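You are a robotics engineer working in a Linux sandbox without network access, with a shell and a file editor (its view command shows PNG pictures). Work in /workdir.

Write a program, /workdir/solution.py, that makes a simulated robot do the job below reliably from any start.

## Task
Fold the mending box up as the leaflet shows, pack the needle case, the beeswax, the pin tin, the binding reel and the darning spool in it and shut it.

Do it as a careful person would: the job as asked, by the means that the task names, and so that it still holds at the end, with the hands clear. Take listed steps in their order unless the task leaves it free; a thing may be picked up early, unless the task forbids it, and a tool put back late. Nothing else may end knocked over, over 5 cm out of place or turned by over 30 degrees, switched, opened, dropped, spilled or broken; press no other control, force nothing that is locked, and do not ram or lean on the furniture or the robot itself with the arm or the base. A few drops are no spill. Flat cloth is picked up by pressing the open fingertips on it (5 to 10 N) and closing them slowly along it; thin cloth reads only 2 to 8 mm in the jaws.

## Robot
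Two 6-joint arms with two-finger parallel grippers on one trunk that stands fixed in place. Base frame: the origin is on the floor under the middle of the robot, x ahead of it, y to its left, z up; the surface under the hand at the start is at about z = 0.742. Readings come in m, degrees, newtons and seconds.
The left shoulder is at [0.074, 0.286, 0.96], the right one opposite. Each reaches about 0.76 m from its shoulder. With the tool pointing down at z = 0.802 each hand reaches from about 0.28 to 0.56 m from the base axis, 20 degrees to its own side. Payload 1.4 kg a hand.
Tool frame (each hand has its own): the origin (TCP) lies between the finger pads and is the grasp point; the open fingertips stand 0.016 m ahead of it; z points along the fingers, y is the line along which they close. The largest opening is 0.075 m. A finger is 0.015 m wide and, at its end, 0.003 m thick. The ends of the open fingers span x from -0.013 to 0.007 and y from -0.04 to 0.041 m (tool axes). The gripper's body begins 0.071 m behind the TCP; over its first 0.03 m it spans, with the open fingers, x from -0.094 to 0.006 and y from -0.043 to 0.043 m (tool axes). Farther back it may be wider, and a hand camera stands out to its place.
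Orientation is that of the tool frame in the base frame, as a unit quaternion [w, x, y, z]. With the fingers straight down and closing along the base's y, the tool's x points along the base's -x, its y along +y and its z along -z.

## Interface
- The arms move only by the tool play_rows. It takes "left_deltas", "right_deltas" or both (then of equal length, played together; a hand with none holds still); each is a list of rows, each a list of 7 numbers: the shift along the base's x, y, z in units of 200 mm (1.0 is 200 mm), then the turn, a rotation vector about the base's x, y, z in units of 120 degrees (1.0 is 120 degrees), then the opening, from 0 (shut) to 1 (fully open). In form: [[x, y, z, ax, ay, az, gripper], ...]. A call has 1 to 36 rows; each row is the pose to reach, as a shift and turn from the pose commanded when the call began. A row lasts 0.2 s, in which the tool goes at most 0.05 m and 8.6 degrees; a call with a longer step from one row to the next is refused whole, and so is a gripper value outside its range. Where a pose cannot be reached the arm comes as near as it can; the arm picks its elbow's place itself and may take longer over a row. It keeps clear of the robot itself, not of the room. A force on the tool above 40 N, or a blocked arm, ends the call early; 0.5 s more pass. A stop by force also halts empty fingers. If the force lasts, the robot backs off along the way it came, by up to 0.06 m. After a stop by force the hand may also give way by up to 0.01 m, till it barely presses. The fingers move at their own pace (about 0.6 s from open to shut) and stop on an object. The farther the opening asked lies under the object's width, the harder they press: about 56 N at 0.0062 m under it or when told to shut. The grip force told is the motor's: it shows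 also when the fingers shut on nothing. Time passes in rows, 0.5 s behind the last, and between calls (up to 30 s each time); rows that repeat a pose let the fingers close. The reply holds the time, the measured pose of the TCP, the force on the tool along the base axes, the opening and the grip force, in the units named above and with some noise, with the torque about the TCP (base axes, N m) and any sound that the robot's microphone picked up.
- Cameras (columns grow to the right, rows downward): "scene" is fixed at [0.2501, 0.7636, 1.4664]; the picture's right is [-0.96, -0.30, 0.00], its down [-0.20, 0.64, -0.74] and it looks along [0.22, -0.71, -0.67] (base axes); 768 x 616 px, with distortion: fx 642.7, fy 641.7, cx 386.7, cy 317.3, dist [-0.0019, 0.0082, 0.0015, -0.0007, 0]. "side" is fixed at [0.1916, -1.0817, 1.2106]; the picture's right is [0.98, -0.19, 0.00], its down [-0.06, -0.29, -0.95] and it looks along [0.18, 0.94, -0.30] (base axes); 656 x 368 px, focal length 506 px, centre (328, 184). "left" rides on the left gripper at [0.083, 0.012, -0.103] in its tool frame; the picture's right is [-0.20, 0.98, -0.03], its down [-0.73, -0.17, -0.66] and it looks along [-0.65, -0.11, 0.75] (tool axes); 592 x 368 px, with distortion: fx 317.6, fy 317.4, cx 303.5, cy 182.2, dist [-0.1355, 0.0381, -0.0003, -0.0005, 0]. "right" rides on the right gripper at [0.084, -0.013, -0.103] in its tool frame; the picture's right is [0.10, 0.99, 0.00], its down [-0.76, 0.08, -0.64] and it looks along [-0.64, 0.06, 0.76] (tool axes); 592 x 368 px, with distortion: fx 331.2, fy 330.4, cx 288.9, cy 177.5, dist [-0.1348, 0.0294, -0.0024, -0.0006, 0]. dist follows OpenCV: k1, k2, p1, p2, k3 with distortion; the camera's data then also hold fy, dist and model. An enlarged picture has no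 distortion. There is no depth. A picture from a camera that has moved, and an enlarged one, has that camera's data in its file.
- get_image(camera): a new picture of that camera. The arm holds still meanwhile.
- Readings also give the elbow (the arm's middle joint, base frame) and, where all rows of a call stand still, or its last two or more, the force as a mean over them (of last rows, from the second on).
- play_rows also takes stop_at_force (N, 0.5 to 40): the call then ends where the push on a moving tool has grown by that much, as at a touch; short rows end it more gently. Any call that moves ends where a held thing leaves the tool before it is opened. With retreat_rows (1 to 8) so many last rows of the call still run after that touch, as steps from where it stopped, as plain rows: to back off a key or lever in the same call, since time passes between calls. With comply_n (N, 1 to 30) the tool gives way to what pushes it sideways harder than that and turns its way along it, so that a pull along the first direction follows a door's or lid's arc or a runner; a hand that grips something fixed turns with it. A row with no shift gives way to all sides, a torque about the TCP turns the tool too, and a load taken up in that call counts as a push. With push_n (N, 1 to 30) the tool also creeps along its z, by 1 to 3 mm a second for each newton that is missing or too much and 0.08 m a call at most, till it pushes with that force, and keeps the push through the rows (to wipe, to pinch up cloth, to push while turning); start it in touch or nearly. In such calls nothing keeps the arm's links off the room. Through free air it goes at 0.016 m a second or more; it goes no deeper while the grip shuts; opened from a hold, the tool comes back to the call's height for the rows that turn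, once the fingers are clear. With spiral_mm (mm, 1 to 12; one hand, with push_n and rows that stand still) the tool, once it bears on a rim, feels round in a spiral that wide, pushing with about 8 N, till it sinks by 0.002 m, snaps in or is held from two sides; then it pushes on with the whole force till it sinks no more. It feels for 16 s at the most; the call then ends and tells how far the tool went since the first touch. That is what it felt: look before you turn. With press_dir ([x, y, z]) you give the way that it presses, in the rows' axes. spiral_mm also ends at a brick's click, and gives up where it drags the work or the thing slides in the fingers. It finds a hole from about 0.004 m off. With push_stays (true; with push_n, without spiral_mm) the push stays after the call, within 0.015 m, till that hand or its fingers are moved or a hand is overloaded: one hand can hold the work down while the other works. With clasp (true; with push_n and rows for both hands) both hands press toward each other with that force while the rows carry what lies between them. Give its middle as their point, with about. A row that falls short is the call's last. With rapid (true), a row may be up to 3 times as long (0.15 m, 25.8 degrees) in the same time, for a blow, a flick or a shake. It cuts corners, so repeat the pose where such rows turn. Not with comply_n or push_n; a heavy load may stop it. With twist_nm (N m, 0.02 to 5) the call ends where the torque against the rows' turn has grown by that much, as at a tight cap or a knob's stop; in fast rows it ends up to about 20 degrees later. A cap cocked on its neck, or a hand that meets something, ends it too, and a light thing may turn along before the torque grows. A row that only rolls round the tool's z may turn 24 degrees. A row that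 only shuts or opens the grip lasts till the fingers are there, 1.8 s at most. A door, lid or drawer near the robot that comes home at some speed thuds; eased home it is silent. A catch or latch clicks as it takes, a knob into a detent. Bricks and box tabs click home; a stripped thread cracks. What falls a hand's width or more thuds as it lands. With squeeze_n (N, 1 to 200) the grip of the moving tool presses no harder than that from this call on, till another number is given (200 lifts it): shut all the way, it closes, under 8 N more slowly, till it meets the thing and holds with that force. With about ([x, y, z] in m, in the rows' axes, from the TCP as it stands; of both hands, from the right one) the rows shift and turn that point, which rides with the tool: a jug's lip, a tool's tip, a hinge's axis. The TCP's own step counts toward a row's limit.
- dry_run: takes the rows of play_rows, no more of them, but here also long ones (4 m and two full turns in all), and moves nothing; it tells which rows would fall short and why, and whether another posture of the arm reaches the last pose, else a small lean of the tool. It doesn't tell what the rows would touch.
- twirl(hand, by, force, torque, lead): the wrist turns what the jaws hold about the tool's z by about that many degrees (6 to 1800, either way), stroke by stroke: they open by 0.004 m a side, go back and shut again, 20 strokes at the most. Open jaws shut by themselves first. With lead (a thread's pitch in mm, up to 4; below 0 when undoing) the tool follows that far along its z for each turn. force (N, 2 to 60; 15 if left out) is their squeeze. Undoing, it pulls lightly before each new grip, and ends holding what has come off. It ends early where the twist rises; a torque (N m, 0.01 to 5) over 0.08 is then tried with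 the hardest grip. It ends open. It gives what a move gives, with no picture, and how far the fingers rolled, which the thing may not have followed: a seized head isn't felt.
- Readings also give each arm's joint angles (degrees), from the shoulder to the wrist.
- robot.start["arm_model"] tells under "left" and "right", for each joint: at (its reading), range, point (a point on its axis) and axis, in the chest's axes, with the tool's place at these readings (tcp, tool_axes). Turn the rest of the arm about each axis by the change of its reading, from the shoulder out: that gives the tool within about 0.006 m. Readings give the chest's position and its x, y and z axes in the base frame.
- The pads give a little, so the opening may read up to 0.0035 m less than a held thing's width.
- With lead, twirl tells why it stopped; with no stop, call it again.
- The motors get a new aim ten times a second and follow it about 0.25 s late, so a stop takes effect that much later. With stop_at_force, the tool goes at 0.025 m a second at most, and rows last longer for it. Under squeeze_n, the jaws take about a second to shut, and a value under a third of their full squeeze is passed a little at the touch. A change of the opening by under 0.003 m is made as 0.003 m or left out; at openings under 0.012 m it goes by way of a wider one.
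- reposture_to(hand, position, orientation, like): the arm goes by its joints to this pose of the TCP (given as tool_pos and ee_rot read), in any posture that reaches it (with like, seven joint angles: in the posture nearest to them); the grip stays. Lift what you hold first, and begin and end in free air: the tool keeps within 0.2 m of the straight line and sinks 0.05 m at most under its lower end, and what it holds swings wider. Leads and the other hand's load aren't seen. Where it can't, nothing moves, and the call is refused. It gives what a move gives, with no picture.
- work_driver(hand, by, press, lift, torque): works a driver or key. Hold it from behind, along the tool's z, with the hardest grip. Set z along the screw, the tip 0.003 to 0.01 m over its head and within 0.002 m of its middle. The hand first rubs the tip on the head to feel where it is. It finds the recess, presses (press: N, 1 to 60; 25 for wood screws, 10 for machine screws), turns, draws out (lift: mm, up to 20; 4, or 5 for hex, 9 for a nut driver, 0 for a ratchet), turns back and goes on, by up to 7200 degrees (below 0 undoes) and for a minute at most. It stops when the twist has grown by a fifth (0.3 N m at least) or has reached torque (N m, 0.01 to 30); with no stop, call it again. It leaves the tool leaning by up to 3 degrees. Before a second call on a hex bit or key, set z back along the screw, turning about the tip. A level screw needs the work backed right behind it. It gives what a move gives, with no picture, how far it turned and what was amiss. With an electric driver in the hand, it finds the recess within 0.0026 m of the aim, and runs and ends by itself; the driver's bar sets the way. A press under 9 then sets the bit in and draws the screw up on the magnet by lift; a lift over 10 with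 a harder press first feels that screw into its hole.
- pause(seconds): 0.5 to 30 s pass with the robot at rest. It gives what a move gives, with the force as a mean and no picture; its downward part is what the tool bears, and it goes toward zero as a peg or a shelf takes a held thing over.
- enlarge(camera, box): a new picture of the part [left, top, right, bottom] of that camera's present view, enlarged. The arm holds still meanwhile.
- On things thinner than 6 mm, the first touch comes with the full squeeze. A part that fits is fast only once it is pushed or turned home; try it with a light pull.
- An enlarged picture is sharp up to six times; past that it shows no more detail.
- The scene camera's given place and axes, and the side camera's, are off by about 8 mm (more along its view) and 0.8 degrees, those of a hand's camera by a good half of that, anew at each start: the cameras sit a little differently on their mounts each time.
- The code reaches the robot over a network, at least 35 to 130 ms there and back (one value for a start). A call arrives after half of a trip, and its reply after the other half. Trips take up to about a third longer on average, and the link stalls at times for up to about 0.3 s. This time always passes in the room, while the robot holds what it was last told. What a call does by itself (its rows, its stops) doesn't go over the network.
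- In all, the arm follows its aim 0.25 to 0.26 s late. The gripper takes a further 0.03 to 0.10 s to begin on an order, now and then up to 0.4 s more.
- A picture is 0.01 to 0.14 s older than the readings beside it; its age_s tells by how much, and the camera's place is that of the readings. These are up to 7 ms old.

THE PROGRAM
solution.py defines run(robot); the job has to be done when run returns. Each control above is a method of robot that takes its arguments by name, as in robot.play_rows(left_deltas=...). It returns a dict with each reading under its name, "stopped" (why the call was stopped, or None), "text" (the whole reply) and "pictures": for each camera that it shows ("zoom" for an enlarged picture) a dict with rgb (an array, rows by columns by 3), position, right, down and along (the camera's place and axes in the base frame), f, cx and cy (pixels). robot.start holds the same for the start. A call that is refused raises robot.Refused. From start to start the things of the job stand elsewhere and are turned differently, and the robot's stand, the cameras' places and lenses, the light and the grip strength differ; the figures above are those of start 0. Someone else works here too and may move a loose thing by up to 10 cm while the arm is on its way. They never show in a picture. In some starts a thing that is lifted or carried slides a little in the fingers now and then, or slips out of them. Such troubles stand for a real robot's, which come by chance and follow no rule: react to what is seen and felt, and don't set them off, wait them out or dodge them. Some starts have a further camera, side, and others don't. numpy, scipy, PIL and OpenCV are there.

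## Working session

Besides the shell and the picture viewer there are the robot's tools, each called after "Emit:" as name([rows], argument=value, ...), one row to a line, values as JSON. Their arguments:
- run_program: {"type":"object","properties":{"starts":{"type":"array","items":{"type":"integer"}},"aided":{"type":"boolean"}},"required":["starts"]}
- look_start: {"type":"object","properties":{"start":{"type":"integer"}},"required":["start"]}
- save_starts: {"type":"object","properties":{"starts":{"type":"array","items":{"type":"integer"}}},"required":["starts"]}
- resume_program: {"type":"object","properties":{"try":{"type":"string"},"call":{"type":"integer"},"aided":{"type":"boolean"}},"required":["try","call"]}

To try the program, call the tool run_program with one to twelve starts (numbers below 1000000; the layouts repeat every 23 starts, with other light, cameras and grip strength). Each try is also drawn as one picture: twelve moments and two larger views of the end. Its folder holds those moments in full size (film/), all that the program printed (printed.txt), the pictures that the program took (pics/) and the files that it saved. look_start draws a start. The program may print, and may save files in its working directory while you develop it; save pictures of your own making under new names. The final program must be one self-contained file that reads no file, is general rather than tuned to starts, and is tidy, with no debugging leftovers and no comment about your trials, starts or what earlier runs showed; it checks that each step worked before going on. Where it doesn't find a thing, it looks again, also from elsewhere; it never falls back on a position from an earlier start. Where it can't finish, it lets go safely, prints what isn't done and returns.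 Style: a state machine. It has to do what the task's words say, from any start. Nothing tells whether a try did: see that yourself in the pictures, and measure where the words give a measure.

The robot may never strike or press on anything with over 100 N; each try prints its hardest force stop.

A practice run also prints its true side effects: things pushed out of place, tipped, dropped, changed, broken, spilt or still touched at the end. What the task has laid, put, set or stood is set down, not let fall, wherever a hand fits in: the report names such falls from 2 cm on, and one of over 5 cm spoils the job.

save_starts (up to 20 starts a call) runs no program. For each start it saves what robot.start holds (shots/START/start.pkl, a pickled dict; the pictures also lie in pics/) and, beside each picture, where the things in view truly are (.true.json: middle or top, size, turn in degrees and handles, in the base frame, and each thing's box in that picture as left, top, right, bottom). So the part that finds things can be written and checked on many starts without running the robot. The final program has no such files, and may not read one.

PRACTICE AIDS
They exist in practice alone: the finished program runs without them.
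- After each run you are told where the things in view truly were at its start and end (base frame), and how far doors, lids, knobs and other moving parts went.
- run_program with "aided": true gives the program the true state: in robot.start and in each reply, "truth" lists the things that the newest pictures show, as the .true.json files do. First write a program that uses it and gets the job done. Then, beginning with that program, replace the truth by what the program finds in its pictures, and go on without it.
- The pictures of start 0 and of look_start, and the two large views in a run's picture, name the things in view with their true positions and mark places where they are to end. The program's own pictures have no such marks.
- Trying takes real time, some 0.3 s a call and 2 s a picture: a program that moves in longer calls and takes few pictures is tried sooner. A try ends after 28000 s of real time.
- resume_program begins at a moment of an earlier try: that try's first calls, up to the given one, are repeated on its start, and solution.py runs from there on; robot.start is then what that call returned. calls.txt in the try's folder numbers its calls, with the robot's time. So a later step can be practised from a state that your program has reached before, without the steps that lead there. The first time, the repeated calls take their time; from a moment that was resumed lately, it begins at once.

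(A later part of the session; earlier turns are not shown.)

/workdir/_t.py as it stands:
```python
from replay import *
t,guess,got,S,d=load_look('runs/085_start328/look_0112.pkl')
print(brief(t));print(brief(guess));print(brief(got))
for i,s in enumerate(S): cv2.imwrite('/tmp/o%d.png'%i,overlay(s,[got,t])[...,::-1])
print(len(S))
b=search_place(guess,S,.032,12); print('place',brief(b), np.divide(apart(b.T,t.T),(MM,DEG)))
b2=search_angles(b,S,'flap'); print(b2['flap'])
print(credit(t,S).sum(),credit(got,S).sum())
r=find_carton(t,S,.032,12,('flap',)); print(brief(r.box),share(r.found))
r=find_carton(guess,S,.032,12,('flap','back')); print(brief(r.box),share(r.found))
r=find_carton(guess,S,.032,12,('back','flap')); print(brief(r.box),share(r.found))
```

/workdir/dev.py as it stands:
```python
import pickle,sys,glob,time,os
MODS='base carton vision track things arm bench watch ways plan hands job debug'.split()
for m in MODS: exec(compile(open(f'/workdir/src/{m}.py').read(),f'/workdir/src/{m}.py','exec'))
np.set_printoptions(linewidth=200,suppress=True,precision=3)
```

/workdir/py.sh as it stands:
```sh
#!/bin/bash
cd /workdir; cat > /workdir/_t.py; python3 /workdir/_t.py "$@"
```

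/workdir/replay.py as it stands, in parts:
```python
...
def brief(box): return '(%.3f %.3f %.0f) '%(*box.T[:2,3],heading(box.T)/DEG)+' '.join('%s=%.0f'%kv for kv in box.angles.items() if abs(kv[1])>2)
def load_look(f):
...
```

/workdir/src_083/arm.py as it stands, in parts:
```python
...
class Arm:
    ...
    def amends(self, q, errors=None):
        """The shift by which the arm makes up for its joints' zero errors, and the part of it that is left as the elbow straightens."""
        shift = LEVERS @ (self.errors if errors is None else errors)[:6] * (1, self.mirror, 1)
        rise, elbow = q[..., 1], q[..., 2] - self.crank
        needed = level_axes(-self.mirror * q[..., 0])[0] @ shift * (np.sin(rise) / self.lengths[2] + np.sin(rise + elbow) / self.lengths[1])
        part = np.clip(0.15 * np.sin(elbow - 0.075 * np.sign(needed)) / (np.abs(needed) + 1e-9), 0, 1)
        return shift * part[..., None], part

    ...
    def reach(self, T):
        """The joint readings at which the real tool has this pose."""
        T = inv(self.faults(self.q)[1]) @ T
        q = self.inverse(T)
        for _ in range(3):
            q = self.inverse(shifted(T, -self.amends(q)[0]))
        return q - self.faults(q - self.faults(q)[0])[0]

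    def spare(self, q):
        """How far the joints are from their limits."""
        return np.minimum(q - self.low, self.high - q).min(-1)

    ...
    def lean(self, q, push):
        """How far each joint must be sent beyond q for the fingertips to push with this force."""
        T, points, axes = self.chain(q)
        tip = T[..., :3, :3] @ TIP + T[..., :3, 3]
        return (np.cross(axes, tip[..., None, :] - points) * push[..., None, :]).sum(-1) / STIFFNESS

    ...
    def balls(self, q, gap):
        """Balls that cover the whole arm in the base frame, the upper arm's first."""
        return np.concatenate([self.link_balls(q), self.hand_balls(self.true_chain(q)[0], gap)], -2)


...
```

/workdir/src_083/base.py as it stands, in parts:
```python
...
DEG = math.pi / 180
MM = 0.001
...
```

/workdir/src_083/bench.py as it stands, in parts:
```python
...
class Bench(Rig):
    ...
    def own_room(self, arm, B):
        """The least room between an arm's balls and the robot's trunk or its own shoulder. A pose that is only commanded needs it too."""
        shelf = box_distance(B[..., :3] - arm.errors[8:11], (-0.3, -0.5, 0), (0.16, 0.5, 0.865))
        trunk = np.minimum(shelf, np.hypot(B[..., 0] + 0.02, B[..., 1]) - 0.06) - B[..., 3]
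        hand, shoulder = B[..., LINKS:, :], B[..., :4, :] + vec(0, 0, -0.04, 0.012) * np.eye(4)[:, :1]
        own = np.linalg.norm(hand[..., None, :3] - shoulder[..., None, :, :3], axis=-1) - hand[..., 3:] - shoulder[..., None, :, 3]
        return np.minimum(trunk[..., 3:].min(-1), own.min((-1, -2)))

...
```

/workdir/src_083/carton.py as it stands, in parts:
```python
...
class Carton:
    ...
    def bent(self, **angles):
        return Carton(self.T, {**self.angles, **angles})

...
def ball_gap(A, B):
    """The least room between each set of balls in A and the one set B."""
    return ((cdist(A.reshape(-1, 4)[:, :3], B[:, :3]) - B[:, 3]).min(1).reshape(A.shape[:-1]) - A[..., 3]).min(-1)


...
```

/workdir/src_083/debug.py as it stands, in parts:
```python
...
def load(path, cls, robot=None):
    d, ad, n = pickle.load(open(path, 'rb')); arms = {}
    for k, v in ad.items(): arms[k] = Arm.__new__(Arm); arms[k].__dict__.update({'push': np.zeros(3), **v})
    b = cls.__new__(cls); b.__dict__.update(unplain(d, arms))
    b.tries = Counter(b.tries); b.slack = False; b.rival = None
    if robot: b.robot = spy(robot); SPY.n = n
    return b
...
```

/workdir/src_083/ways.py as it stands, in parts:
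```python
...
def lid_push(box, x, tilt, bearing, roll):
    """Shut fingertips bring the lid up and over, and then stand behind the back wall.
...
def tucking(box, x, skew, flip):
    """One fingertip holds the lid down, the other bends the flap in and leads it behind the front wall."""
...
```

View /tmp/m.png

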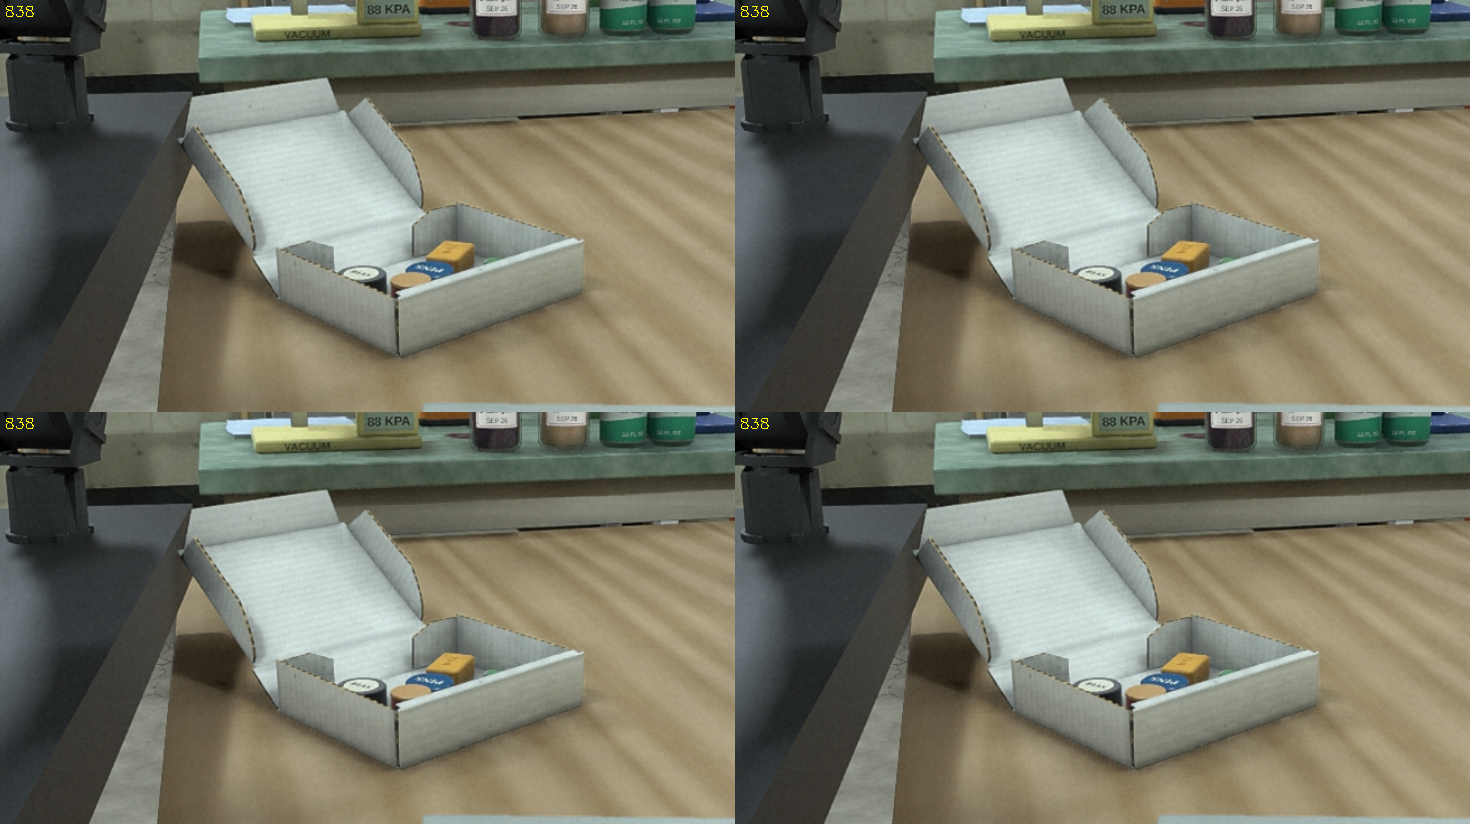

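```bash
cd /workdir && cat src/bench.py
```

```text
# ---------------------------------------------------------------------------------------------
# The bench: what is known about the surroundings, and safe travel through them
# ---------------------------------------------------------------------------------------------

PARKING = [vec(swing, -28, 114, 70, 90, 0) * DEG for swing in (-45, -62, -25, -80, 0, 22)]


class Bench(Rig):
    def __init__(self, robot):
        super().__init__(robot)
        self.random = np.random.default_rng(1)
        self.fixed = {name: View(pic) for name, pic in robot.start['pictures'].items() if name in ('scene', 'side')}
        self.lenses = {arm.side: robot.start['pictures'][arm.side] for arm in self.arms}
        for arm in self.arms:
            arm.parking = sorted(PARKING, key=lambda q: self.hidden_by(arm.balls(q, OPEN)))
        self.table = 0.742
        self.box, self.ground = None, Ground()
        self.rival = None  # another state that the carton may be in, while that is being found out
        self.white, self.items = {}, {}
        self.mind()

    def contains(self, point):
        return (np.abs(apply(inv(self.box.T), point)[:2]) < vec(HALF_W, HALF_D) * MM).all()

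    def loose_items(self):
        return [item for item in self.items.values() if not self.contains(item.T[:3, 3])]

    def mind(self, but=None):
        """Keep clear of all items outside the carton but the named one."""
        self.things = np.vstack([vec(9, 9, 9, 0)] + [item.balls for item in self.loose_items() if item.name != but])

    def adopt(self, box):
        """Take this for the carton's state; what is in it goes along."""
        M = box.T @ inv(self.box.T)
        self.items.update({name: item.placed(M @ item.T) for name, item in self.items.items() if self.contains(item.T[:3, 3])})
        self.box, self.rival = box, None

    def hidden_by(self, balls):
        """How much of the space in front of the robot the balls hide from the scene camera, in steps of 2 percent."""
        P = np.mgrid[0.2:0.65:0.03, -0.3:0.5:0.03, 0.75:0.86:0.1].reshape(3, -1).T
        return round(50 * behind(balls, P, self.fixed['scene'].T[:3, 3]).mean())

    def own_room(self, arm, B):
        """The least room between an arm's balls and the robot's trunk or its own shoulder. A pose that is only commanded needs it too."""
        shelf = box_distance(B[..., :3] - arm.errors[8:11], (-0.3, -0.5, 0), (0.16, 0.5, 0.865))
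        trunk = np.minimum(shelf, np.hypot(B[..., 0] + 0.02, B[..., 1]) - 0.06) - B[..., 3]
        hand, shoulder = B[..., LINKS:, :], B[..., :4, :] + vec(0, 0, -0.04, 0.012) * np.eye(4)[:, :1]
        own = np.linalg.norm(hand[..., None, :3] - shoulder[..., None, :, :3], axis=-1) - hand[..., 3:] - shoulder[..., None, :, 3]
        return np.minimum(trunk[..., 3:].min(-1), own.min((-1, -2)))

    def room(self, arm, B):
        """The same, with the things that stand about."""
        height = B[..., 2] - self.table
        about = np.minimum(np.maximum(lookup(self.ground.tall, B), height - TALL),
                           np.maximum(lookup(self.ground.board, B), height - BOARD) + 0.025) - B[..., 3]
        low = height - B[..., 3] < 0.08
        about[low] = np.minimum(about[low], ball_gap(B[low][:, None], self.things) + 0.014)
        return np.minimum(self.own_room(arm, B), about.min(-1))

    def clearances(self, arm, Q, gap):
        """For each posture, the arm's room from what stands about, from the other arm, the table and the carton."""
        other = self.other(arm)
        others = np.vstack([other.balls(q, other.gap) for q in (other.q, other.goal + other.lean(other.goal, other.push))])
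        B = np.concatenate([arm.balls(Q, gap), arm.balls(Q, arm.gap)[:, LINKS:LINKS + FINGERS]], 1)
        card = np.min([np.ones(len(Q))] + [panel_gaps(box.stack, B).min((1, 2)) for box in (self.box, self.rival) if box], 0)
        return np.stack([self.room(arm, B), ball_gap(B, others), (B[..., 2] - B[..., 3]).min(-1) - self.table, card], 1)

    def travel(self, arm, q, gap=None, margin=0.025):
        """Take an arm to joint readings q, round everything in its way."""
        gap = arm.gap if gap is None else gap
        ends = np.array([arm.goal, q])
        least = np.minimum(self.clearances(arm, ends, gap) - 2 * MM, margin)

        def passable(a, b):
            P = np.linspace(a, b, int(np.abs(b - a) @ vec(0.55, 0.55, 0.4, 0.22, 0.2, 0.13) / 0.015) + 2)
            needed = np.minimum(margin, least + 0.06 * np.abs(P[:, None] - ends).max(2, keepdims=True)).min(1)
            return all((self.clearances(arm, P[k], gap) >= needed[k]).all() for k in (slice(1, None, 8), slice(None)))

        def raised(p, height, back=0):
            return np.clip(arm.reach(shifted(backed(arm.true_chain(p)[0], back), UP * height)), arm.low, arm.high)

        def routes():
            yield [q]
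            for height in (0.04, 0.09, 0.15):
                yield [raised(arm.goal, height), raised(q, height), q]
                ups = [raised(p, *self.random.uniform(-0.03, 0.12, 2)) for p in (arm.goal, q)]
                via = np.mean(ups, 0) + self.random.uniform() * (PARKING[0] - np.mean(ups, 0)) * (0, 1, 1, 0, 0, 0)
                via = np.clip(via + self.random.normal(size=6) * (5 + tries / 10) * DEG, arm.low, arm.high)
                yield [[via, q], [ups[0], via, ups[1], q], [via, ups[1], q], [ups[0], via, q]][tries % 4]

        route = next((route for route in routes() if all(passable(a, b) for a, b in zip([arm.goal] + route, route))), None)
        if route is None:
            raise Stuck('no free way for the %s arm' % arm.side)
        self.play({arm: [(p, gap, np.zeros(3)) for p in route]}, 0.22, 40)
        if np.greater(apart(arm.T, arm.aim), (0.008, 2 * DEG)).any():
            log('   astray', arm.side, np.divide(apart(arm.T, arm.aim), (MM, DEG)), arm.bias / MM)  #D
            self.take(self.robot.pause(seconds=0.5))
            arm.restart()
            self.play({arm: [(q, gap, np.zeros(3))]})

    def park(self, *arms, clear_of=()):
        """Stand the arms aside where they hide least, clear of each other and of these sets of balls."""
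        for arm in arms + arms[:-1]:
            other = self.other(arm)
            balls = np.vstack([other.balls(other.goal, other.gap), *clear_of])
            q = max(arm.parking, key=lambda q: min(ball_gap(arm.balls(q, OPEN), balls), 0.06))
            if np.abs(arm.goal - q).max() > DEG:
                self.travel(arm, q)

    def vantage(self, arm, point, distance, bearing=None):
        """A posture from which the hand's camera looks down on the point, if wished from this bearing; or None."""
        Q = self.random.uniform(vec(-30, -20, 35, -30, 40, -112), vec(85, 80, 140, 84, 140, 112), (40000, 6)) * DEG
        C = arm.camera(Q)
        toward = point - C[:, :3, 3]
        far = np.linalg.norm(toward, axis=1)
        toward /= far[:, None]
        wish = -UP if bearing is None else -unit(UP + 0.7 * level_axes(bearing)[0])
        cost = 3 * np.abs(np.log(far / distance)) + 2 * np.linalg.norm(toward - wish, axis=1) + 0.4 * np.abs(Q - arm.goal).max(1)
        centred = np.where((toward * C[:, :3, 2]).sum(1) > 0.97)[0]
        Q = Q[centred[np.argsort(cost[centred])[:150]]]
        Q = Q[self.clearances(arm, Q, OPEN).min(1) > 0.035] if len(Q) else Q
        return Q[0] if len(Q) else None
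```

```bash
cd /workdir && python3 pic.py 087 1.0 1082 1099 1111 1117; sed -n 1080,1101p runs/087_start328/calls.txt | tr '\n' ';'; sed -n '/^class Rig/,$p' src/arm.py
```

```text
1080 1847.7 s enlarge;1081 1847.8 s enlarge;1082 1848.1 s get_image;1083 1849.8 s play_rows;1084 1850.6 s play_rows;1085 1851.4 s play_rows;1086 1852.2 s play_rows;1087 1853.8 s play_rows;1088 1856.4 s play_rows;1089 1857.2 s play_rows;1090 1858.0 s play_rows;1091 1858.8 s play_rows;1092 1859.5 s play_rows;1093 1860.7 s play_rows;1094 1861.7 s play_rows;1095 1862.6 s play_rows;1096 1863.4 s play_rows;1097 1864.2 s play_rows;1098 1865.0 s play_rows;1099 1865.0 s get_image;1100 1866.1 s play_rows;1101 1866.8 s play_rows;class Rig:
    """Moves one or both arms along paths of joint readings."""

    def __init__(self, robot):
        self.robot = robot
        self.left, self.right = self.arms = [Arm(side, robot.start) for side in ('left', 'right')]
        self.clicks = 0
        self.slack = False  # whether the last call ended with the arms' push taken off
        self.source = None  # while an item is held: the arm, and the way by which it was picked up

    def other(self, arm):
        return self.right if arm is self.left else self.left

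    def take(self, reply):
        for arm in self.arms:
            arm.read(reply)
        self.clicks += sum(line.count('click') for line in reply['text'].splitlines() if 'heard' in line)
        return reply

    def play(self, tracks, speed=0.15, spin=35, **options):
        """tracks: for each arm equally many (joint readings, opening, push); speed in m/s, spin in degrees/s."""
        keys = {arm: np.array([np.r_[key] for key in [(arm.goal, arm.gap, arm.push)] + track]) for arm, track in tracks.items()}
        spans = []
        for arm, K in keys.items():
            P = [arm.chain(k[:6])[0] for k in K]
            halfway = [arm.chain(k[:6])[0] for k in (K[1:] + K[:-1]) / 2]
            steps = 2.1 * np.array([np.maximum(apart(a, m), apart(m, b)) for a, m, b in zip(P, halfway, P[1:])])
            change = np.abs(np.diff(K, axis=0))
            spans += [steps[:, 0] / speed, steps[:, 1] / DEG / spin, change[:, :6].max(1) / DEG / 45,
                      change[:, 6] / min(0.1, 2 * speed), change[:, 7:].max(1) / 12]
        clock = np.r_[0, np.cumsum(np.max(spans, 0) + 1e-6)]
        times = np.linspace(0, clock[-1], int(clock[-1] / 0.2) + 2)[1:]
        for part in np.array_split(times, (len(times) + 33) // 34):
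            self.send({arm: np.array([np.interp(part, clock, k) for k in K.T]).T for arm, K in keys.items()}, options)

    def send(self, steps, options, tries=3):
        """Play the steps. Card that parts from a finger ends the call and slackens both arms, which is no reason not to go on."""
        count = len(next(iter(steps.values())))
        if self.slack:
            steps = {arm: steps.get(arm, np.r_[arm.goal, arm.gap, arm.push][None]) for arm in self.arms}
            steps = {arm: np.pad(S, ((0, count + 2 - len(S)), (0, 0)), 'edge') for arm, S in steps.items()}
        sent, self.slack = {arm: self.rows(arm, S) for arm, S in steps.items()}, False
        deltas = {arm.side + '_deltas': [row for row, _ in rows] for arm, rows in sent.items()}
        reply = self.take(self.robot.play_rows(**deltas, **options))
        short = dict(re.findall(r'(left|right) hand out of reach\D*(\d+)', reply['text']))
        parted = re.search(r'row (\d+).*held thing', reply['stopped'] or '')
        if parted and not self.source:
            self.slack, done = True, int(parted[1])
            for arm in self.arms:
                arm.command = arm.reading.copy()
            if tries > 1:
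                self.send({arm: S[min(done, count - 1):count] for arm, S in steps.items()}, options, tries - (done >= count))
        elif reply['stopped']:
            for arm in self.arms:
                arm.restart()
            raise Stuck('the move was cut short: %s' % reply['stopped'])
        elif short:
            last = min(map(int, short.values())) - 1
            for arm, S in steps.items():
                arm.command, arm.goal, arm.gap, arm.push = sent[arm][last][1], S[last, :6], S[last, 6], S[last, 7:]
                if arm.side in short:
                    arm.restart()
            raise Stuck('the %s hand fell short' % min(short))

    @staticmethod
    def rows(arm, steps):
        """Rows for play_rows and their poses, leading each joint by the angle that friction and the push hold it back."""
        rows, first = [], arm.command
        for step in steps:
            arm.slip = np.clip(arm.slip + (step[:6] - arm.goal) / (0.2 * DEG), -1, 1)
            arm.goal, arm.gap, arm.push = step[:6], step[6], step[7:]
            lean = arm.lean(arm.goal, arm.push)
            T = shifted(arm.chain(arm.goal + arm.slip * FRICTION + lean / max(1, np.abs(lean / MOST_LEAN).max()))[0], arm.bias)
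            far, turn = apart(arm.command, T)
            arm.command = T = blend(arm.command, T, 1 / max(1, far / 0.049, turn / DEG / 8.5))
            row = np.r_[(T[:3, 3] - first[:3, 3]) / 0.2, rotvec(T[:3, :3] @ first[:3, :3].T) / DEG / 120, np.clip(arm.gap / OPEN, 0, 1)]
            rows.append((row.tolist(), T))
        return rows

    def trace(self, paths):
        """Joint tracks for straight moves through (tool pose, opening, push) stations."""
        paths = {arm: [(arm.aim, arm.gap, arm.push)] + list(path) for arm, path in paths.items()}
        tracks = {arm: [(arm.goal,)] for arm in paths}
        for i in range(1, len(next(iter(paths.values())))):
            far, turn = np.max([apart(path[i - 1][0], path[i][0]) for path in paths.values()], 0)
            count = int(max(far / 0.012, turn / DEG / 5)) + 1
            for arm, path in paths.items():
                (A, a, f), (B, b, g) = path[i - 1], path[i]
                for t in np.arange(1, count + 1) / count:
                    q = arm.reach(blend(A, B, t))
                    if arm.spare(q) < 0:
                        raise Stuck('the %s hand cannot reach' % arm.side)
                    tracks[arm].append((q, a + t * (b - a), f + t * (g - f)))
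        return {arm: track[1:] for arm, track in tracks.items()}

    def follow(self, paths, speed=0.1, **options):
        self.play(self.trace(paths), speed, **options)

    def move(self, arm, *poses, gap=None, push=np.zeros(3), speed=0.1, **options):
        self.follow({arm: [(T, arm.gap if gap is None else gap, push) for T in poses or [arm.aim]]}, speed, **options)

    def settle(self, *arms, within=0.7 * MM, free=None):
        """Nudge the hands until they stand where they were sent. `free` gives the directions in which a hand in touch can move."""
        axes = {arm: np.array((free or {}).get(arm, np.eye(3))) for arm in arms}
        for gain in (0.8, 0.7, 0.6, 0.6):
            off = {arm: axes[arm] @ (apply(arm.aim, TIP) - arm.tip) @ axes[arm] for arm in arms}
            off = {arm: d for arm, d in off.items() if np.linalg.norm(d) > within}
            if not off:
                return
            for arm, d in off.items():
                arm.bias = np.clip(arm.bias + gain * d, -0.015, 0.015)
            self.play({arm: [(arm.goal, arm.gap, arm.push)] for arm in off})
```

View /tmp/m.png

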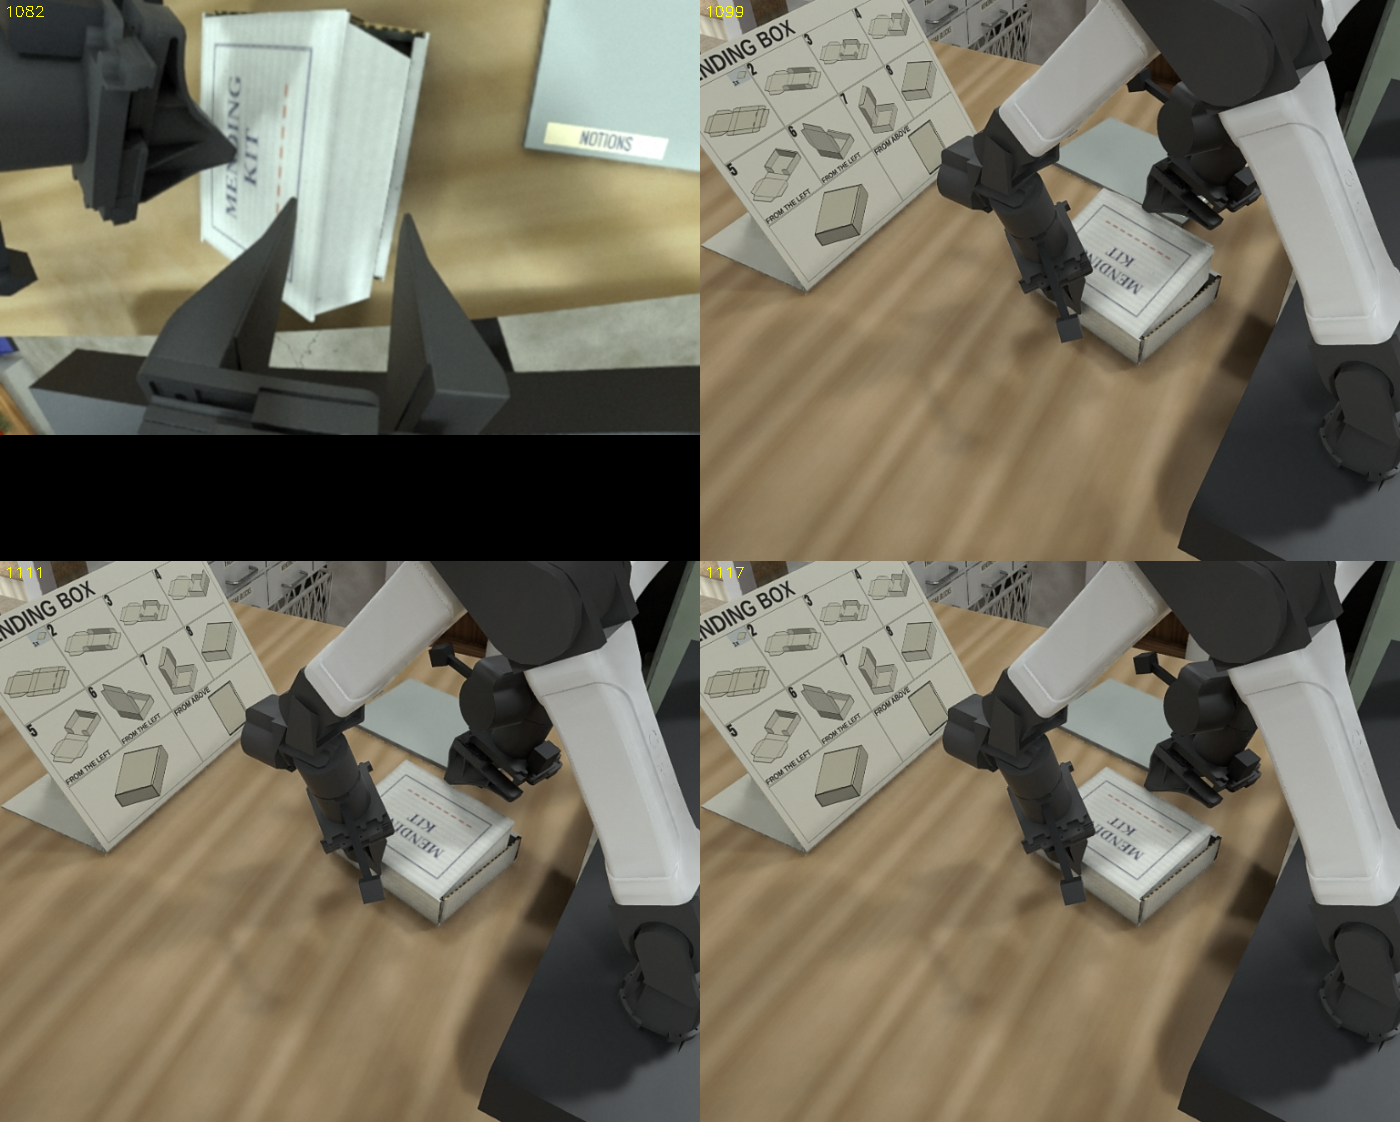

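```bash
cd /workdir && sed -n '1,/^class Rig/p' src/arm.py && cat src/plan.py
```

```text
# ---------------------------------------------------------------------------------------------
# The arms
# ---------------------------------------------------------------------------------------------

OPEN = 0.075
TIP = vec(0, 0, 0.016)
JOINTS = [0, 1, 3, 4, 5, 6]
LINKS, FINGERS, PADS = 16, 50, 36  # how many balls cover the arm's links, the fingers, and their front halves
FRICTION = vec(0.13, 0.22, 0.22, 0.15, 0.15, 0.18) * DEG
STIFFNESS = vec(80, 80, 80, 10, 10, 10)
MOST_LEAN = vec(10, 10, 10, 19, 22, 22) * DEG  # a joint that is sent much farther than it can go counts as blocked
GIVE = 0.45 * MM  # how far the fingertips yield to each newton without the readings showing it
# What calibration finds: joint zeros, mount tilt, mount shift, camera turn, camera shift, wrist give.
ERROR_USUAL = np.r_[vec(0, 0.9, 0, 0, 0, 0, 0, -0.9) * DEG, np.zeros(9), 0.5 * DEG]
ERROR_SPREAD = np.r_[vec(1.2, 1.2, 0.8, 3.5, 2.5, 3, 0.3, 0.4) * DEG, [0.01] * 3, [0.4 * DEG] * 3, [0.005] * 3, 0.15 * DEG]
LEVERS = np.array([(0, 0, 0.29, 0.24, 0, 0), (0.44, 0, 0, 0, -0.19, 0.03), np.zeros(6)])  # of the joints on a tool straight ahead


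def tip_at(R, tip):
    """Tool pose with the point between the fingertips at `tip`."""
    return pose(R, np.asarray(tip, float) - R @ TIP)


def slanted(out, angle):
    """Direction at this angle from the vertical toward `out`."""
    return out * np.sin(angle)[..., None] + UP * np.cos(angle)[..., None]


class Arm:
    """One arm: its joints, the errors of its readings, and what it was last told. Takes arrays of postures."""

    def __init__(self, side, start):
        model, chest = start['arm_model'][side], np.array(start['chest position'])
        at, p = np.array(model['at'])[JOINTS] * DEG, np.array(model['point'])[JOINTS] + chest
        self.side, self.mirror = side, -np.sign(model['axis'][0][2])
        self.low, self.high = (np.array(model['range'])[JOINTS] + (1.5, -1.5)).T * DEG
        self.low[[2, 4]], self.high[4] = (27 * DEG, 12 * DEG), 168 * DEG
        self.base, out = vec(*p[0, :2], p[1, 2]), level_axes(-self.mirror * at[0])[0]
        self.lengths = np.linalg.norm([p[1] - self.base, p[2] - p[1], p[3] - p[2], np.cross(p[4] - p[3], model['axis'][JOINTS[4]])], axis=1)
        self.crank = at[1] + at[2] - math.atan2((p[3] - p[2]) @ out, (p[3] - p[2])[2])
        self.hand = np.zeros(3)
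        self.hand = apply(inv(self.chain(at)[0]), model['tcp'] + chest)
        self.errors = ERROR_USUAL.copy()
        self.read(start)
        self.mount = inv(self.reading) @ View(start['pictures'][side]).T
        self.shape = self.hand_shape()
        self.gap = min(self.width, OPEN)
        self.restart()

    def read(self, reply):
        if self.side + '_tool_pos' in reply:
            w, x, y, z = reply[self.side + '_ee_rot']
            self.reading = pose(Rot.from_quat([x, y, z, w]).as_matrix(), reply[self.side + '_tool_pos'])
            self.q = self.inverse(self.reading)
            self.width = reply[self.side + '_grip_width']

    def restart(self):
        """Take the present reading as what was last commanded."""
        self.command, self.goal = self.reading.copy(), self.q.copy()
        self.slip, self.bias, self.push = np.zeros(6), np.zeros(3), np.zeros(3)

    def chain(self, q):
        """Tool pose, and a point and the axis of each joint, of the ideal arm."""
        q, m = np.moveaxis(q, -1, 0), self.mirror
        out, across = level_axes(-m * q[0])
        pitch = q[1] + q[2] + q[3]
        ahead, over = slanted(out, pitch), slanted(out, pitch - math.pi / 2)
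        links = [0 * out, out, slanted(out, q[1]), slanted(out, q[1] + q[2] - self.crank), ahead, 0 * out]
        points = self.base + np.cumsum(np.stack(links, -2) * np.r_[0, self.lengths, 0][:, None], -2)
        z = ahead * np.sin(q[4])[..., None] - m * across * np.cos(q[4])[..., None]
        x = m * np.cross(z, over) * np.sin(q[5])[..., None] - over * np.cos(q[5])[..., None]
        T = np.zeros(z.shape[:-1] + (4, 4)) + np.eye(4)
        T[..., :3, :3] = np.stack([x, np.cross(z, x), z], -1)
        T[..., :3, 3] = points[..., 5, :] + T[..., :3, :3] @ self.hand
        return T, points, np.stack([0 * out - m * UP, across, across, across, m * over, -m * z], -2)

    def inverse(self, T):
        """The ideal arm's joints for a tool pose; the elbow comes out straight where it is too far."""
        x, z, m = T[..., :3, 0], T[..., :3, 2], self.mirror
        wrist = T[..., :3, 3] - T[..., :3, :3] @ self.hand - self.base
        yaw = np.arctan2(wrist[..., 1], wrist[..., 0])
        out, across = level_axes(yaw)
        pitch = np.arctan2((z * out).sum(-1), z[..., 2]) % (2 * math.pi)
        over = slanted(out, pitch - math.pi / 2)
        shoulder, upper, fore, last = self.lengths
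        r, h = (wrist * out).sum(-1) - shoulder - last * np.sin(pitch), wrist[..., 2] - last * np.cos(pitch)
        elbow = np.arccos(np.clip((r * r + h * h - upper ** 2 - fore ** 2) / (2 * upper * fore), -1, 1))
        rise = np.arctan2(r, h) - np.arctan2(fore * np.sin(elbow), upper + fore * np.cos(elbow))
        return np.stack([-m * yaw, rise, elbow + self.crank, pitch - rise - elbow - self.crank,
                         np.arccos(np.clip(-m * (z * across).sum(-1), -1, 1)),
                         np.arctan2(m * (x * np.cross(z, over)).sum(-1), -(x * over).sum(-1))], -1)

    def faults(self, q, errors=None):
        """By how much the real joints differ from their readings, and the real mount from the ideal one."""
        e = self.errors if errors is None else errors
        pitch, load = q[..., 1:4].sum(-1), np.zeros(q.shape)
        load[..., 3], load[..., 4] = 1.3 * np.sin(pitch), -0.55 * np.cos(q[..., 4]) * np.cos(pitch)
        return (e[:6] + e[17] * load + 0.08 * DEG * np.tanh(load / 0.05),
                shifted(turn_about(self.base - 0.04 * UP, vec(e[6], e[7], 0), 1), e[8:11]))

    def amends(self, q, errors=None):
        """The shift by which the arm makes up for its joints' zero errors, and the part of it that is left as the elbow straightens."""
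        shift = LEVERS @ (self.errors if errors is None else errors)[:6] * (1, self.mirror, 1)
        rise, elbow = q[..., 1], q[..., 2] - self.crank
        needed = level_axes(-self.mirror * q[..., 0])[0] @ shift * (np.sin(rise) / self.lengths[2] + np.sin(rise + elbow) / self.lengths[1])
        part = np.clip(0.15 * np.sin(elbow - 0.075 * np.sign(needed)) / (np.abs(needed) + 1e-9), 0, 1)
        return shift * part[..., None], part

    def true_chain(self, q, errors=None):
        """The chain of the real arm, at joint readings q."""
        off, M = self.faults(q, errors)
        T, points, axes = self.chain(q + off)
        shift = self.amends(q + off, errors)[0]
        return M @ shifted(T, shift), apply(M, points + shift[..., None, :] * vec(0, 0, 0.5, 1, 1, 1)[:, None]), axes @ M[:3, :3].T

    def reach(self, T):
        """The joint readings at which the real tool has this pose."""
        T = inv(self.faults(self.q)[1]) @ T
        q = self.inverse(T)
        for _ in range(3):
            q = self.inverse(shifted(T, -self.amends(q)[0]))
        return q - self.faults(q - self.faults(q)[0])[0]

    def spare(self, q):
        """How far the joints are from their limits."""
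        return np.minimum(q - self.low, self.high - q).min(-1)

    def camera(self, q, errors=None):
        e = self.errors if errors is None else errors
        return self.true_chain(q, e)[0] @ self.mount @ pose(rot(e[11:14]), e[14:17])

    @property
    def T(self):
        return self.true_chain(self.q)[0]

    @property
    def aim(self):
        return self.true_chain(self.goal)[0]

    @property
    def tip(self):
        return apply(self.T, TIP)

    def lean(self, q, push):
        """How far each joint must be sent beyond q for the fingertips to push with this force."""
        T, points, axes = self.chain(q)
        tip = T[..., :3, :3] @ TIP + T[..., :3, 3]
        return (np.cross(axes, tip[..., None, :] - points) * push[..., None, :]).sum(-1) / STIFFNESS

    def hand_shape(self):
        """Balls that cover the shut hand: x, y, z and radius in the tool frame, and which way each goes as it opens."""
        balls = []
        for back, radius, across in ((2, 2, (4, 0, -5)), (8, 2.5, (4, -3, -10)), (16, 3, (3, -6, -15)), (25, 4, (2, -9, -20)),
                                     (36, 6, (0, -13, -26)), (49, 9, (-3, -18, -33)), (63, 12, (-6, -25, -44)),
                                     (79, 14, (-8, -32, -56, -80))):
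            balls += [(x, m * radius, 16 - back, radius, m) for x in across for m in (1, -1)]
        balls += [(x, y, -82, 13, 0) for x in (-6, -31, -57, -82) for y in (-31, 0, 31)]
        balls += [(-44, 0, z, 31, 0) for z in (-112, -140, -168)] + [(-80, 0, -103, 14, 0)]
        lens = self.mount[:3, 3] / MM - 12 * self.mount[:3, 2]
        balls += [(*(lens + t * (vec(-16, 0, -122) - lens)), 18 if t == 0 else 8, 0) for t in np.arange(0, 1, 0.17)]
        return np.array(balls) * (MM, MM, MM, MM, 0.5)

    def hand_balls(self, T, gap):
        local = self.shape[:, :3] + np.multiply.outer(gap, self.shape[:, 4:] * (0, 1, 0))
        P = local @ np.swapaxes(T[..., :3, :3], -1, -2) + T[..., None, :3, 3]
        return np.concatenate([P, 0 * P[..., :1] + self.shape[:, 3:4]], -1)

    def link_balls(self, q):
        _, p, axes = self.true_chain(q)
        p, axes = np.moveaxis(p, -2, 0), np.moveaxis(axes, -2, 0)
        bulge = 0.05 * np.cross(p[3] - p[2], axes[2]) / self.lengths[2]
        links = [(p[j] + t * (p[j + 1] - p[j]), 0.048) for j in (1, 2) for t in np.linspace(0, 1, 6)]
        links += [(p[2] + t * (p[3] - p[2]) + (1 - t) * bulge, 0.04) for t in (0.25, 0.5)]
        links += [(p[4] + 0.06 * self.mirror * axes[4], 0.038), ((p[3] + p[4]) / 2 + 0.02 * self.mirror * axes[4], 0.04)]
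        return np.stack([np.concatenate([P, 0 * P[..., :1] + radius], -1) for P, radius in links], -2)

    def balls(self, q, gap):
        """Balls that cover the whole arm in the base frame, the upper arm's first."""
        return np.concatenate([self.link_balls(q), self.hand_balls(self.true_chain(q)[0], gap)], -2)


class Rig:


class Repertoire:
    """All the ways of one step, as arrays, with what each leaves between the hand and the carton."""

    def __init__(self, box, step):
        made = [(option, *step.script(box, **option)) for option in step.options]
        made = [m for m in made if m[2] < 1]
        self.box, self.step, self.options, self.cost = box, step, [m[0] for m in made], np.array([m[2] for m in made])
        self.ways = [m[1] for m in made]
        self.T, self.gap, self.push = (np.array([[getattr(s, field) for s in way] for way in self.ways]) for field in ('T', 'gap', 'push'))
        self.known = {}

    def hand_ease(self, arm, k):
        """1 or more where the hand has ample room beside the carton and over the table; 0 where it has none."""
        if (arm, k) not in self.known:
            B = arm.hand_balls(self.T[k], self.gap[k])
            gaps = panel_gaps(np.array([s.box.stack for s in self.ways[k]]), B)
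            gaps[:, :FINGERS] += np.array([[name in s.touch for name in NAMES] for s in self.ways[k]])[:, None]
            gaps = np.minimum(gaps.min(2), B[..., 2] - B[..., 3] - self.box.T[2, 3] + (np.arange(B.shape[1]) < PADS) * 0.008)
            self.known[arm, k] = min(gaps[:, :PADS].min() / 0.003, gaps[:, PADS:].min() / 0.012)
        return self.known[arm, k]

    def raised(self, k):
        """Where the carton's edges swing up high in one of the ways."""
        if k not in self.known:
            P = np.array([s.box.outline()[::5] for s in self.ways[k]])
            self.known[k] = P[P[..., 2] > np.maximum(P[0, :, 2] + 0.01, self.box.T[2, 3] + 0.05)]
        return self.known[k]


PLACES = np.moveaxis(np.mgrid[0.22:0.55:0.02, 0:0.45:0.02, -217.5:76:7.5], 0, -1)
Plan = namedtuple('Plan', 'merit arm step option pin swept')


class Planner(Watcher):
    """Chooses an arm and a way for a step, and a place where the other hand can hold the carton down meanwhile."""

    setbacks = 0

    def offers(self, stock, M, arm, least):
        """The ways that an arm can take with the carton moved by M, the likeliest first. Setbacks shuffle them, so that tries differ."""
        reached = arm.reach(M @ stock.T)
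        leaned = reached + arm.lean(reached, stock.push @ M[:3, :3].T)
        eases = np.minimum(np.minimum(arm.spare(reached), arm.spare(leaned)).min(1) / (10 * DEG), 1)
        if stock.step.script is not picking:  # Without a look from the hand, a stretched arm is not exact enough.
            eases = np.minimum(eases, np.maximum(4 * arm.amends(reached)[1].min(1) - 3, 0.28))
        eases -= (eases - 0.25) * min(0.2 * self.setbacks, 0.7) * np.random.default_rng((self.setbacks, len(arm.side))).random(len(eases))
        smooth = np.abs(np.diff(reached, axis=1)).max((1, 2)) < 70 * DEG
        for k in sorted(np.where((eases > 0.25) & smooth)[0], key=lambda k: stock.cost[k] - eases[k]):
            bound, ease, Q, sent = eases[k] - stock.cost[k], eases[k], reached[k], leaned[k]
            if bound < least:
                return
            ease = min(ease, stock.hand_ease(arm, k), 1)
            if ease > max(0.25, least + stock.cost[k]):
                B = np.array([arm.balls(q, stock.gap[k]) for q in (Q, sent)])
                links, P = B[0, :, :LINKS], apply(M, stock.raised(k))
                low = min(panel_gaps(M @ np.array([s.box.stack for s in stock.ways[k]]), links).min(),
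                          (links[..., 2] - links[..., 3]).min() - self.table)
                swing = np.minimum(P[:, 0] - 0.14, lookup(self.ground.tall, P)).min(initial=1)
                ease = min(ease, min(self.room(arm, B[0]).min() - 0.01, self.own_room(arm, B[1]).min() - 0.01, low, swing) / 0.02)
                if ease > max(0.25, least + stock.cost[k]):
                    yield bound, ease, k, np.concatenate(B)

    def pins(self, arm, box, force, spots):
        """Postures in which shut fingertips can press the carton down, the room they have, and their balls."""
        rows = np.array(list(itertools.product(range(len(spots)), (0, 20, 35, 50), (-35, 0, 35), (-100, -50, 0, 50, 100))))
        P = apply(box.T, np.c_[spots, np.full(len(spots), 1.5)] * MM)[rows[:, 0]]
        yaw = np.arctan2(*(P - arm.base)[:, 1::-1].T)
        T = arm.chain(np.c_[-arm.mirror * yaw, 0 * yaw, 0 * yaw, (rows[:, 1:] * (-1, 1, 1) + (180, 90, 0)) * DEG])[0]
        T[:, :3, 3] = P - T[:, :3, :3] @ TIP - UP * ((blade(np.eye(4), 0) - TIP) @ T[:, 2, :3].T).min(0)[:, None]
        Q, above = arm.reach(T), arm.reach(pose(p=0.04 * UP) @ T)
        sent = Q + arm.lean(Q, -force * UP)
        ease = np.min([arm.spare(q) / (10 * DEG) for q in (Q, sent, above)] + [2.4 - 1.7 * np.abs((sent - Q) / MOST_LEAN).max(1)], 0)
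        T, Q, sent, ease = (a[ease > 0.25] for a in (T, Q, sent, ease))
        B = np.stack([arm.balls(Q, 0.0), arm.balls(sent, 0.0)], 1)
        if len(B):
            gaps = panel_gaps(box.stack, B[:, 0])
            gaps[:, LINKS:LINKS + PADS, 0] = 1
            room = np.minimum(self.room(arm, B[:, 0]), self.own_room(arm, B[:, 1]))
            inside = lookup(self.ground.edge, T[:, :3, 3])
            ease = np.min([ease, (np.minimum(room, inside - 0.01) - 0.01) / 0.02, gaps.min((1, 2)) / 0.016 - 0.15,
                           1.3 * -T[:, 2, 2] - 0.2], 0)
        best = np.argsort(-ease)[:(ease > 0.25).sum()]
        return T[best], ease[best], B[best]

    def plan(self, stock, M=np.eye(4), least=-1.0, enough=9.0, arms=None, avoid=None):
        """The best plan, or None. Its merit is over `least`; the search ends at one that has `enough`."""
        best = None
        for arm in (arms or self.arms) if stock.ways else ():
            pins = None
            for bound, ease, k, B in itertools.islice(self.offers(stock, M, arm, least), 8 if stock.step.pin else None):
                if best and best.merit >= min(bound, enough):
                    break
                pin, swept = None, bulk(B[::2]).reshape(-1, 4)
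                if avoid is not None:
                    ease = min(ease, (ball_gap(swept, avoid) - 0.008) / 0.025)
                if stock.step.pin:
                    pins = T, pin_ease, P = pins or self.pins(self.other(arm), stock.box.placed(M @ stock.box.T), *stock.step.pin)
                    between = ball_gap(bulk(P).reshape(len(P), -1, 4), swept) if len(T) else -np.ones(1)
                    if between.max() < -0.06:
                        break
                    likely = np.argsort(-np.minimum(pin_ease, between / 0.03))[:4]
                    both = np.minimum(pin_ease[likely], (ball_gap(P[likely], B.reshape(-1, 4)).min(1) - 0.012) / 0.025)
                    ease, pin = min(ease, both.max()), T[likely[both.argmax()]]
                if ease > 0.25 and ease - stock.cost[k] > least:
                    least = ease - stock.cost[k]
                    best = Plan(least, arm, stock.step, stock.options[k], pin, swept)
        return best

    def duet(self, lead, seconds, *terms):
        """Plans for one arm to take the lead, and the other one the rest while it keeps clear of the first; or None."""
        firsts = filter(None, (self.plan(lead, *terms, arms=[arm]) for arm in self.arms))
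        return best_team([first] + [self.plan(stock, *terms, arms=[self.other(first.arm)], avoid=first.swept) for stock in seconds]
                         for first in firsts)

    def elbow_room(self, places):
        """For each place, how far the carton would be from what stands about, and its tray from the table's edge."""
        def spread(local):
            x, y = level_axes(places[..., 2] * DEG)
            return places[..., None, :] * (1, 1, 0) + local[:, :1] * x[..., None, :] + local[:, 1:2] * y[..., None, :]

        local = apply(inv(self.box.T), self.box.outline()[::5])
        P, loose = spread(local), [np.linalg.norm(CELLS - item.T[:2, 3], axis=2) - 0.03 for item in self.loose_items()]
        tiers = np.minimum.accumulate([self.ground.tall - 0.01, np.min([self.ground.tall] + loose, 0), self.ground.board])
        about = np.select([local[:, 2] > 0.055, local[:, 2] > 0.02], [lookup(tier, P) for tier in tiers[:2]], lookup(tiers[2], P))
        room = np.minimum(about, P[..., 0] - np.where(local[:, 2] > 0.03, 0.14, 0.08)).min(-1)
        return np.minimum(room, lookup(self.ground.edge, spread(np.array(mirrored((0.07, -0.1), (0.07, 0.1))))).min(-1) + 0.02)

    def better_place(self, team_at, turning):
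        """A route for the carton to a place where the work is easy; after setbacks tighter places count too.

        `team_at(M, least, enough)` gives the plans for the carton moved by M.
        """
        here = vec(*self.box.T[:2, 3], wrap(heading(self.box.T) + 1.2) / DEG - 1.2 / DEG)
        node = start = np.unravel_index(np.linalg.norm((PLACES - here) / (0.02, 0.02, 7.5), axis=3).argmin(), PLACES.shape[:3])
        places = PLACES + (here - PLACES[start]) * (0, 0, 1)
        room = np.where(turning | (np.arange(places.shape[2]) == start[2]), self.elbow_room(places), -1)
        toll = np.maximum(0.025 - room, 0) ** 2 * 8000
        effort, hop = np.full(room.shape, 1e6), np.linalg.norm(np.mgrid[-1:2, -1:2, -1:2], axis=0)
        effort[start] = 0
        for _ in range(70):
            effort = np.minimum(effort, ndimage.grey_erosion(effort, structure=-hop, mode='nearest') + toll)
        stride, needed = 1 + (turning and not self.setbacks), max(0.018 - 0.007 * self.setbacks, 0)
        best, likely = -0.8, np.argwhere((room > needed) & (np.indices(room.shape)[:2] % stride == 0).all(0))
        price = 0.015 * np.where(effort < 1.5, 10, effort)  # Right beside a poor place there is little leeway.
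        for k in sorted(map(tuple, likely), key=lambda k: price[k]):
            least, merit = max(best + price[k] + 0.05, -0.1), 0.7
            for turn in (0, -4, 4):
                team = least < merit and team_at(self.place(places[k] + (0, 0, turn)) @ inv(self.box.T), least, merit)
                merit = min(merit, worth(team))
            if merit > least:
                best, node = merit - price[k], k
        log('place', places[node], best, effort[node], room[node])  #D
        route = [places[node]] if best > -0.8 and node == start and math.dist(places[node], here) > 4 * MM else []
        while node != start:
            route.append(places[node])
            around = [tuple(np.clip(np.add(node, d), 0, np.subtract(room.shape, 1))) for d in itertools.product((-1, 0, 1), repeat=3)]
            node = min((k for k in around if k != node), key=lambda k: effort[k] + math.dist(k, node))
        route = np.array([here] + route[::-1])
        route[1:-1] = (route[:-2] + route[1:-1] + route[2:]) / 3
        return [self.place(p) for p in route[:0:-2][::-1]]

    def place(self, where):
        return pose(rot(UP * where[2] * DEG), (*where[:2], self.table + THICK / 2))


def worth(team):
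    return min(plan.merit for plan in team) if team and all(team) else -9


def best_team(teams):
    return max((team for team in teams if worth(team) > -9), key=worth, default=None)


def bulk(B):
    """The few balls that make up most of an arm."""
    return B[..., np.r_[5:LINKS, LINKS + PADS:B.shape[-2]:4, LINKS, -7, -6], :]
```

```bash
cd /workdir && ./py.sh <<'EOF'
from replay import *
b=load('runs/087_start328/ck_shut_lid.pkl',Job)
t,guess,got,S,d=load_look('runs/087_start328/look_0320.pkl')
b.box=got; print(brief(got),brief(t))
L,R=b.left,b.right
w=lid_push(b.box.bent(back=49,lid=53),0,30,180,150)[0]; v=tucking(b.box,0,-15,-1)[0]
br=[s for s in w if s.phase=='brace'][0]; qb=L.reach(br.T); print('brace',qb/DEG,L.spare(qb)/DEG)
lo=[s for s in w if s.phase=='lower'][-1]; ql=L.reach(lo.T)
for s in v:
    q=R.reach(s.T); sent=q+R.lean(q,s.push); B=R.balls(q,s.gap)
    print(s.phase,(q/DEG).round(0),round(R.spare(sent)/DEG),'gap',(ball_gap(B,L.balls(qb,0.))/MM).round(),(ball_gap(B,L.balls(ql,0.))/MM).round(),'own',(b.own_room(R,B)/MM).round(), 'amend',R.amends(q)[1].round(2))
print(R.low/DEG,R.high/DEG)
EOF
ls runs/087_start328 | head -30; ls runs/087_start328/pics | wc -l
```

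```text
(0.381 0.118 -13) sideL=88 sideR=89 earL=90 earR=90 rearL=89 rearR=89 front=90 top=82 inner=98 back=88 lid=60 wingL=87 wingR=87 flap=60 (0.381 0.123 -13) sideL=88 sideR=88 earL=89 earR=90 rearL=89 rearR=89 front=90 top=80 inner=99 back=82 lid=65 wingL=86 wingR=87 flap=58
brace [  7.265  32.584 112.125  33.211  60.542 -39.982] 48.54217420103895
over [  59.   31.   84.   56.  100. -107.] 10 gap 81.0 50.0 own 102.0 amend 1.0
near [  59.   32.   88.   50.  100. -107.] 10 gap 85.0 58.0 own 84.0 amend 1.0
hold [  59.   34.   92.   45.  101. -107.] 10 gap 93.0 58.0 own 70.0 amend 1.0
tuck [  60.   36.   91.   43.  100. -106.] 10 gap 91.0 53.0 own 69.0 amend 1.0
tuck [  60.   36.   93.   39.  100. -106.] 10 gap 88.0 50.0 own 68.0 amend 1.0
tuck [  59.   36.   96.   33.   99. -106.] 10 gap 87.0 47.0 own 64.0 amend 1.0
tuck [  59.   35.  102.   25.   98. -106.] 10 gap 89.0 45.0 own 61.0 amend 1.0
tuck [  58.   33.  112.   11.   96. -106.] 10 gap 97.0 51.0 own 58.0 amend 1.0
free [  59.   38.   99.   30.   99. -106.] 10 gap 91.0 51.0 own 60.0 amend 1.0
free [  60.   44.   85.   47.  102. -106.] 10 gap 80.0 43.0 own 63.0 amend 1.0
free [  61.   57.   61.   71.  105. -105.] 11 gap 66.0 21.0 own 69.0 amend 1.0
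shut [  61.   49.   78.   54.  103. -106.] 11 gap 78.0 31.0 own 64.0 amend 1.0
press [  61.   49.   78.   54.  103. -106.] 11 gap 78.0 31.0 own 64.0 amend 1.0
ease [  61.   49.   78.   54.  103. -106.] 11 gap 78.0 31.0 own 64.0 amend 1.0
leave [  61.   45.   74.   62.  103. -106.] 11 gap 65.0 36.0 own 74.0 amend 1.0
[-146.5  -86.5   27.   -86.5   12.  -116.5] [171.5 116.5 173.5  86.5 168.  116.5]
calls.txt
ck_first.pkl
ck_fold_wings.pkl
ck_shut_lid.pkl
ck_spread_side.pkl
film
film.png
log.txt
look_0084.pkl
look_0088.pkl
look_0098.pkl
look_0124.pkl
look_0128.pkl
look_0185.pkl
look_0187.pkl
look_0189.pkl
look_0195.pkl
look_0206.pkl
look_0210.pkl
look_0227.pkl
look_0231.pkl
look_0245.pkl
look_0249.pkl
look_0259.pkl
look_0263.pkl
look_0277.pkl
look_0281.pkl
look_0290.pkl
look_0316.pkl
look_0320.pkl
512
```

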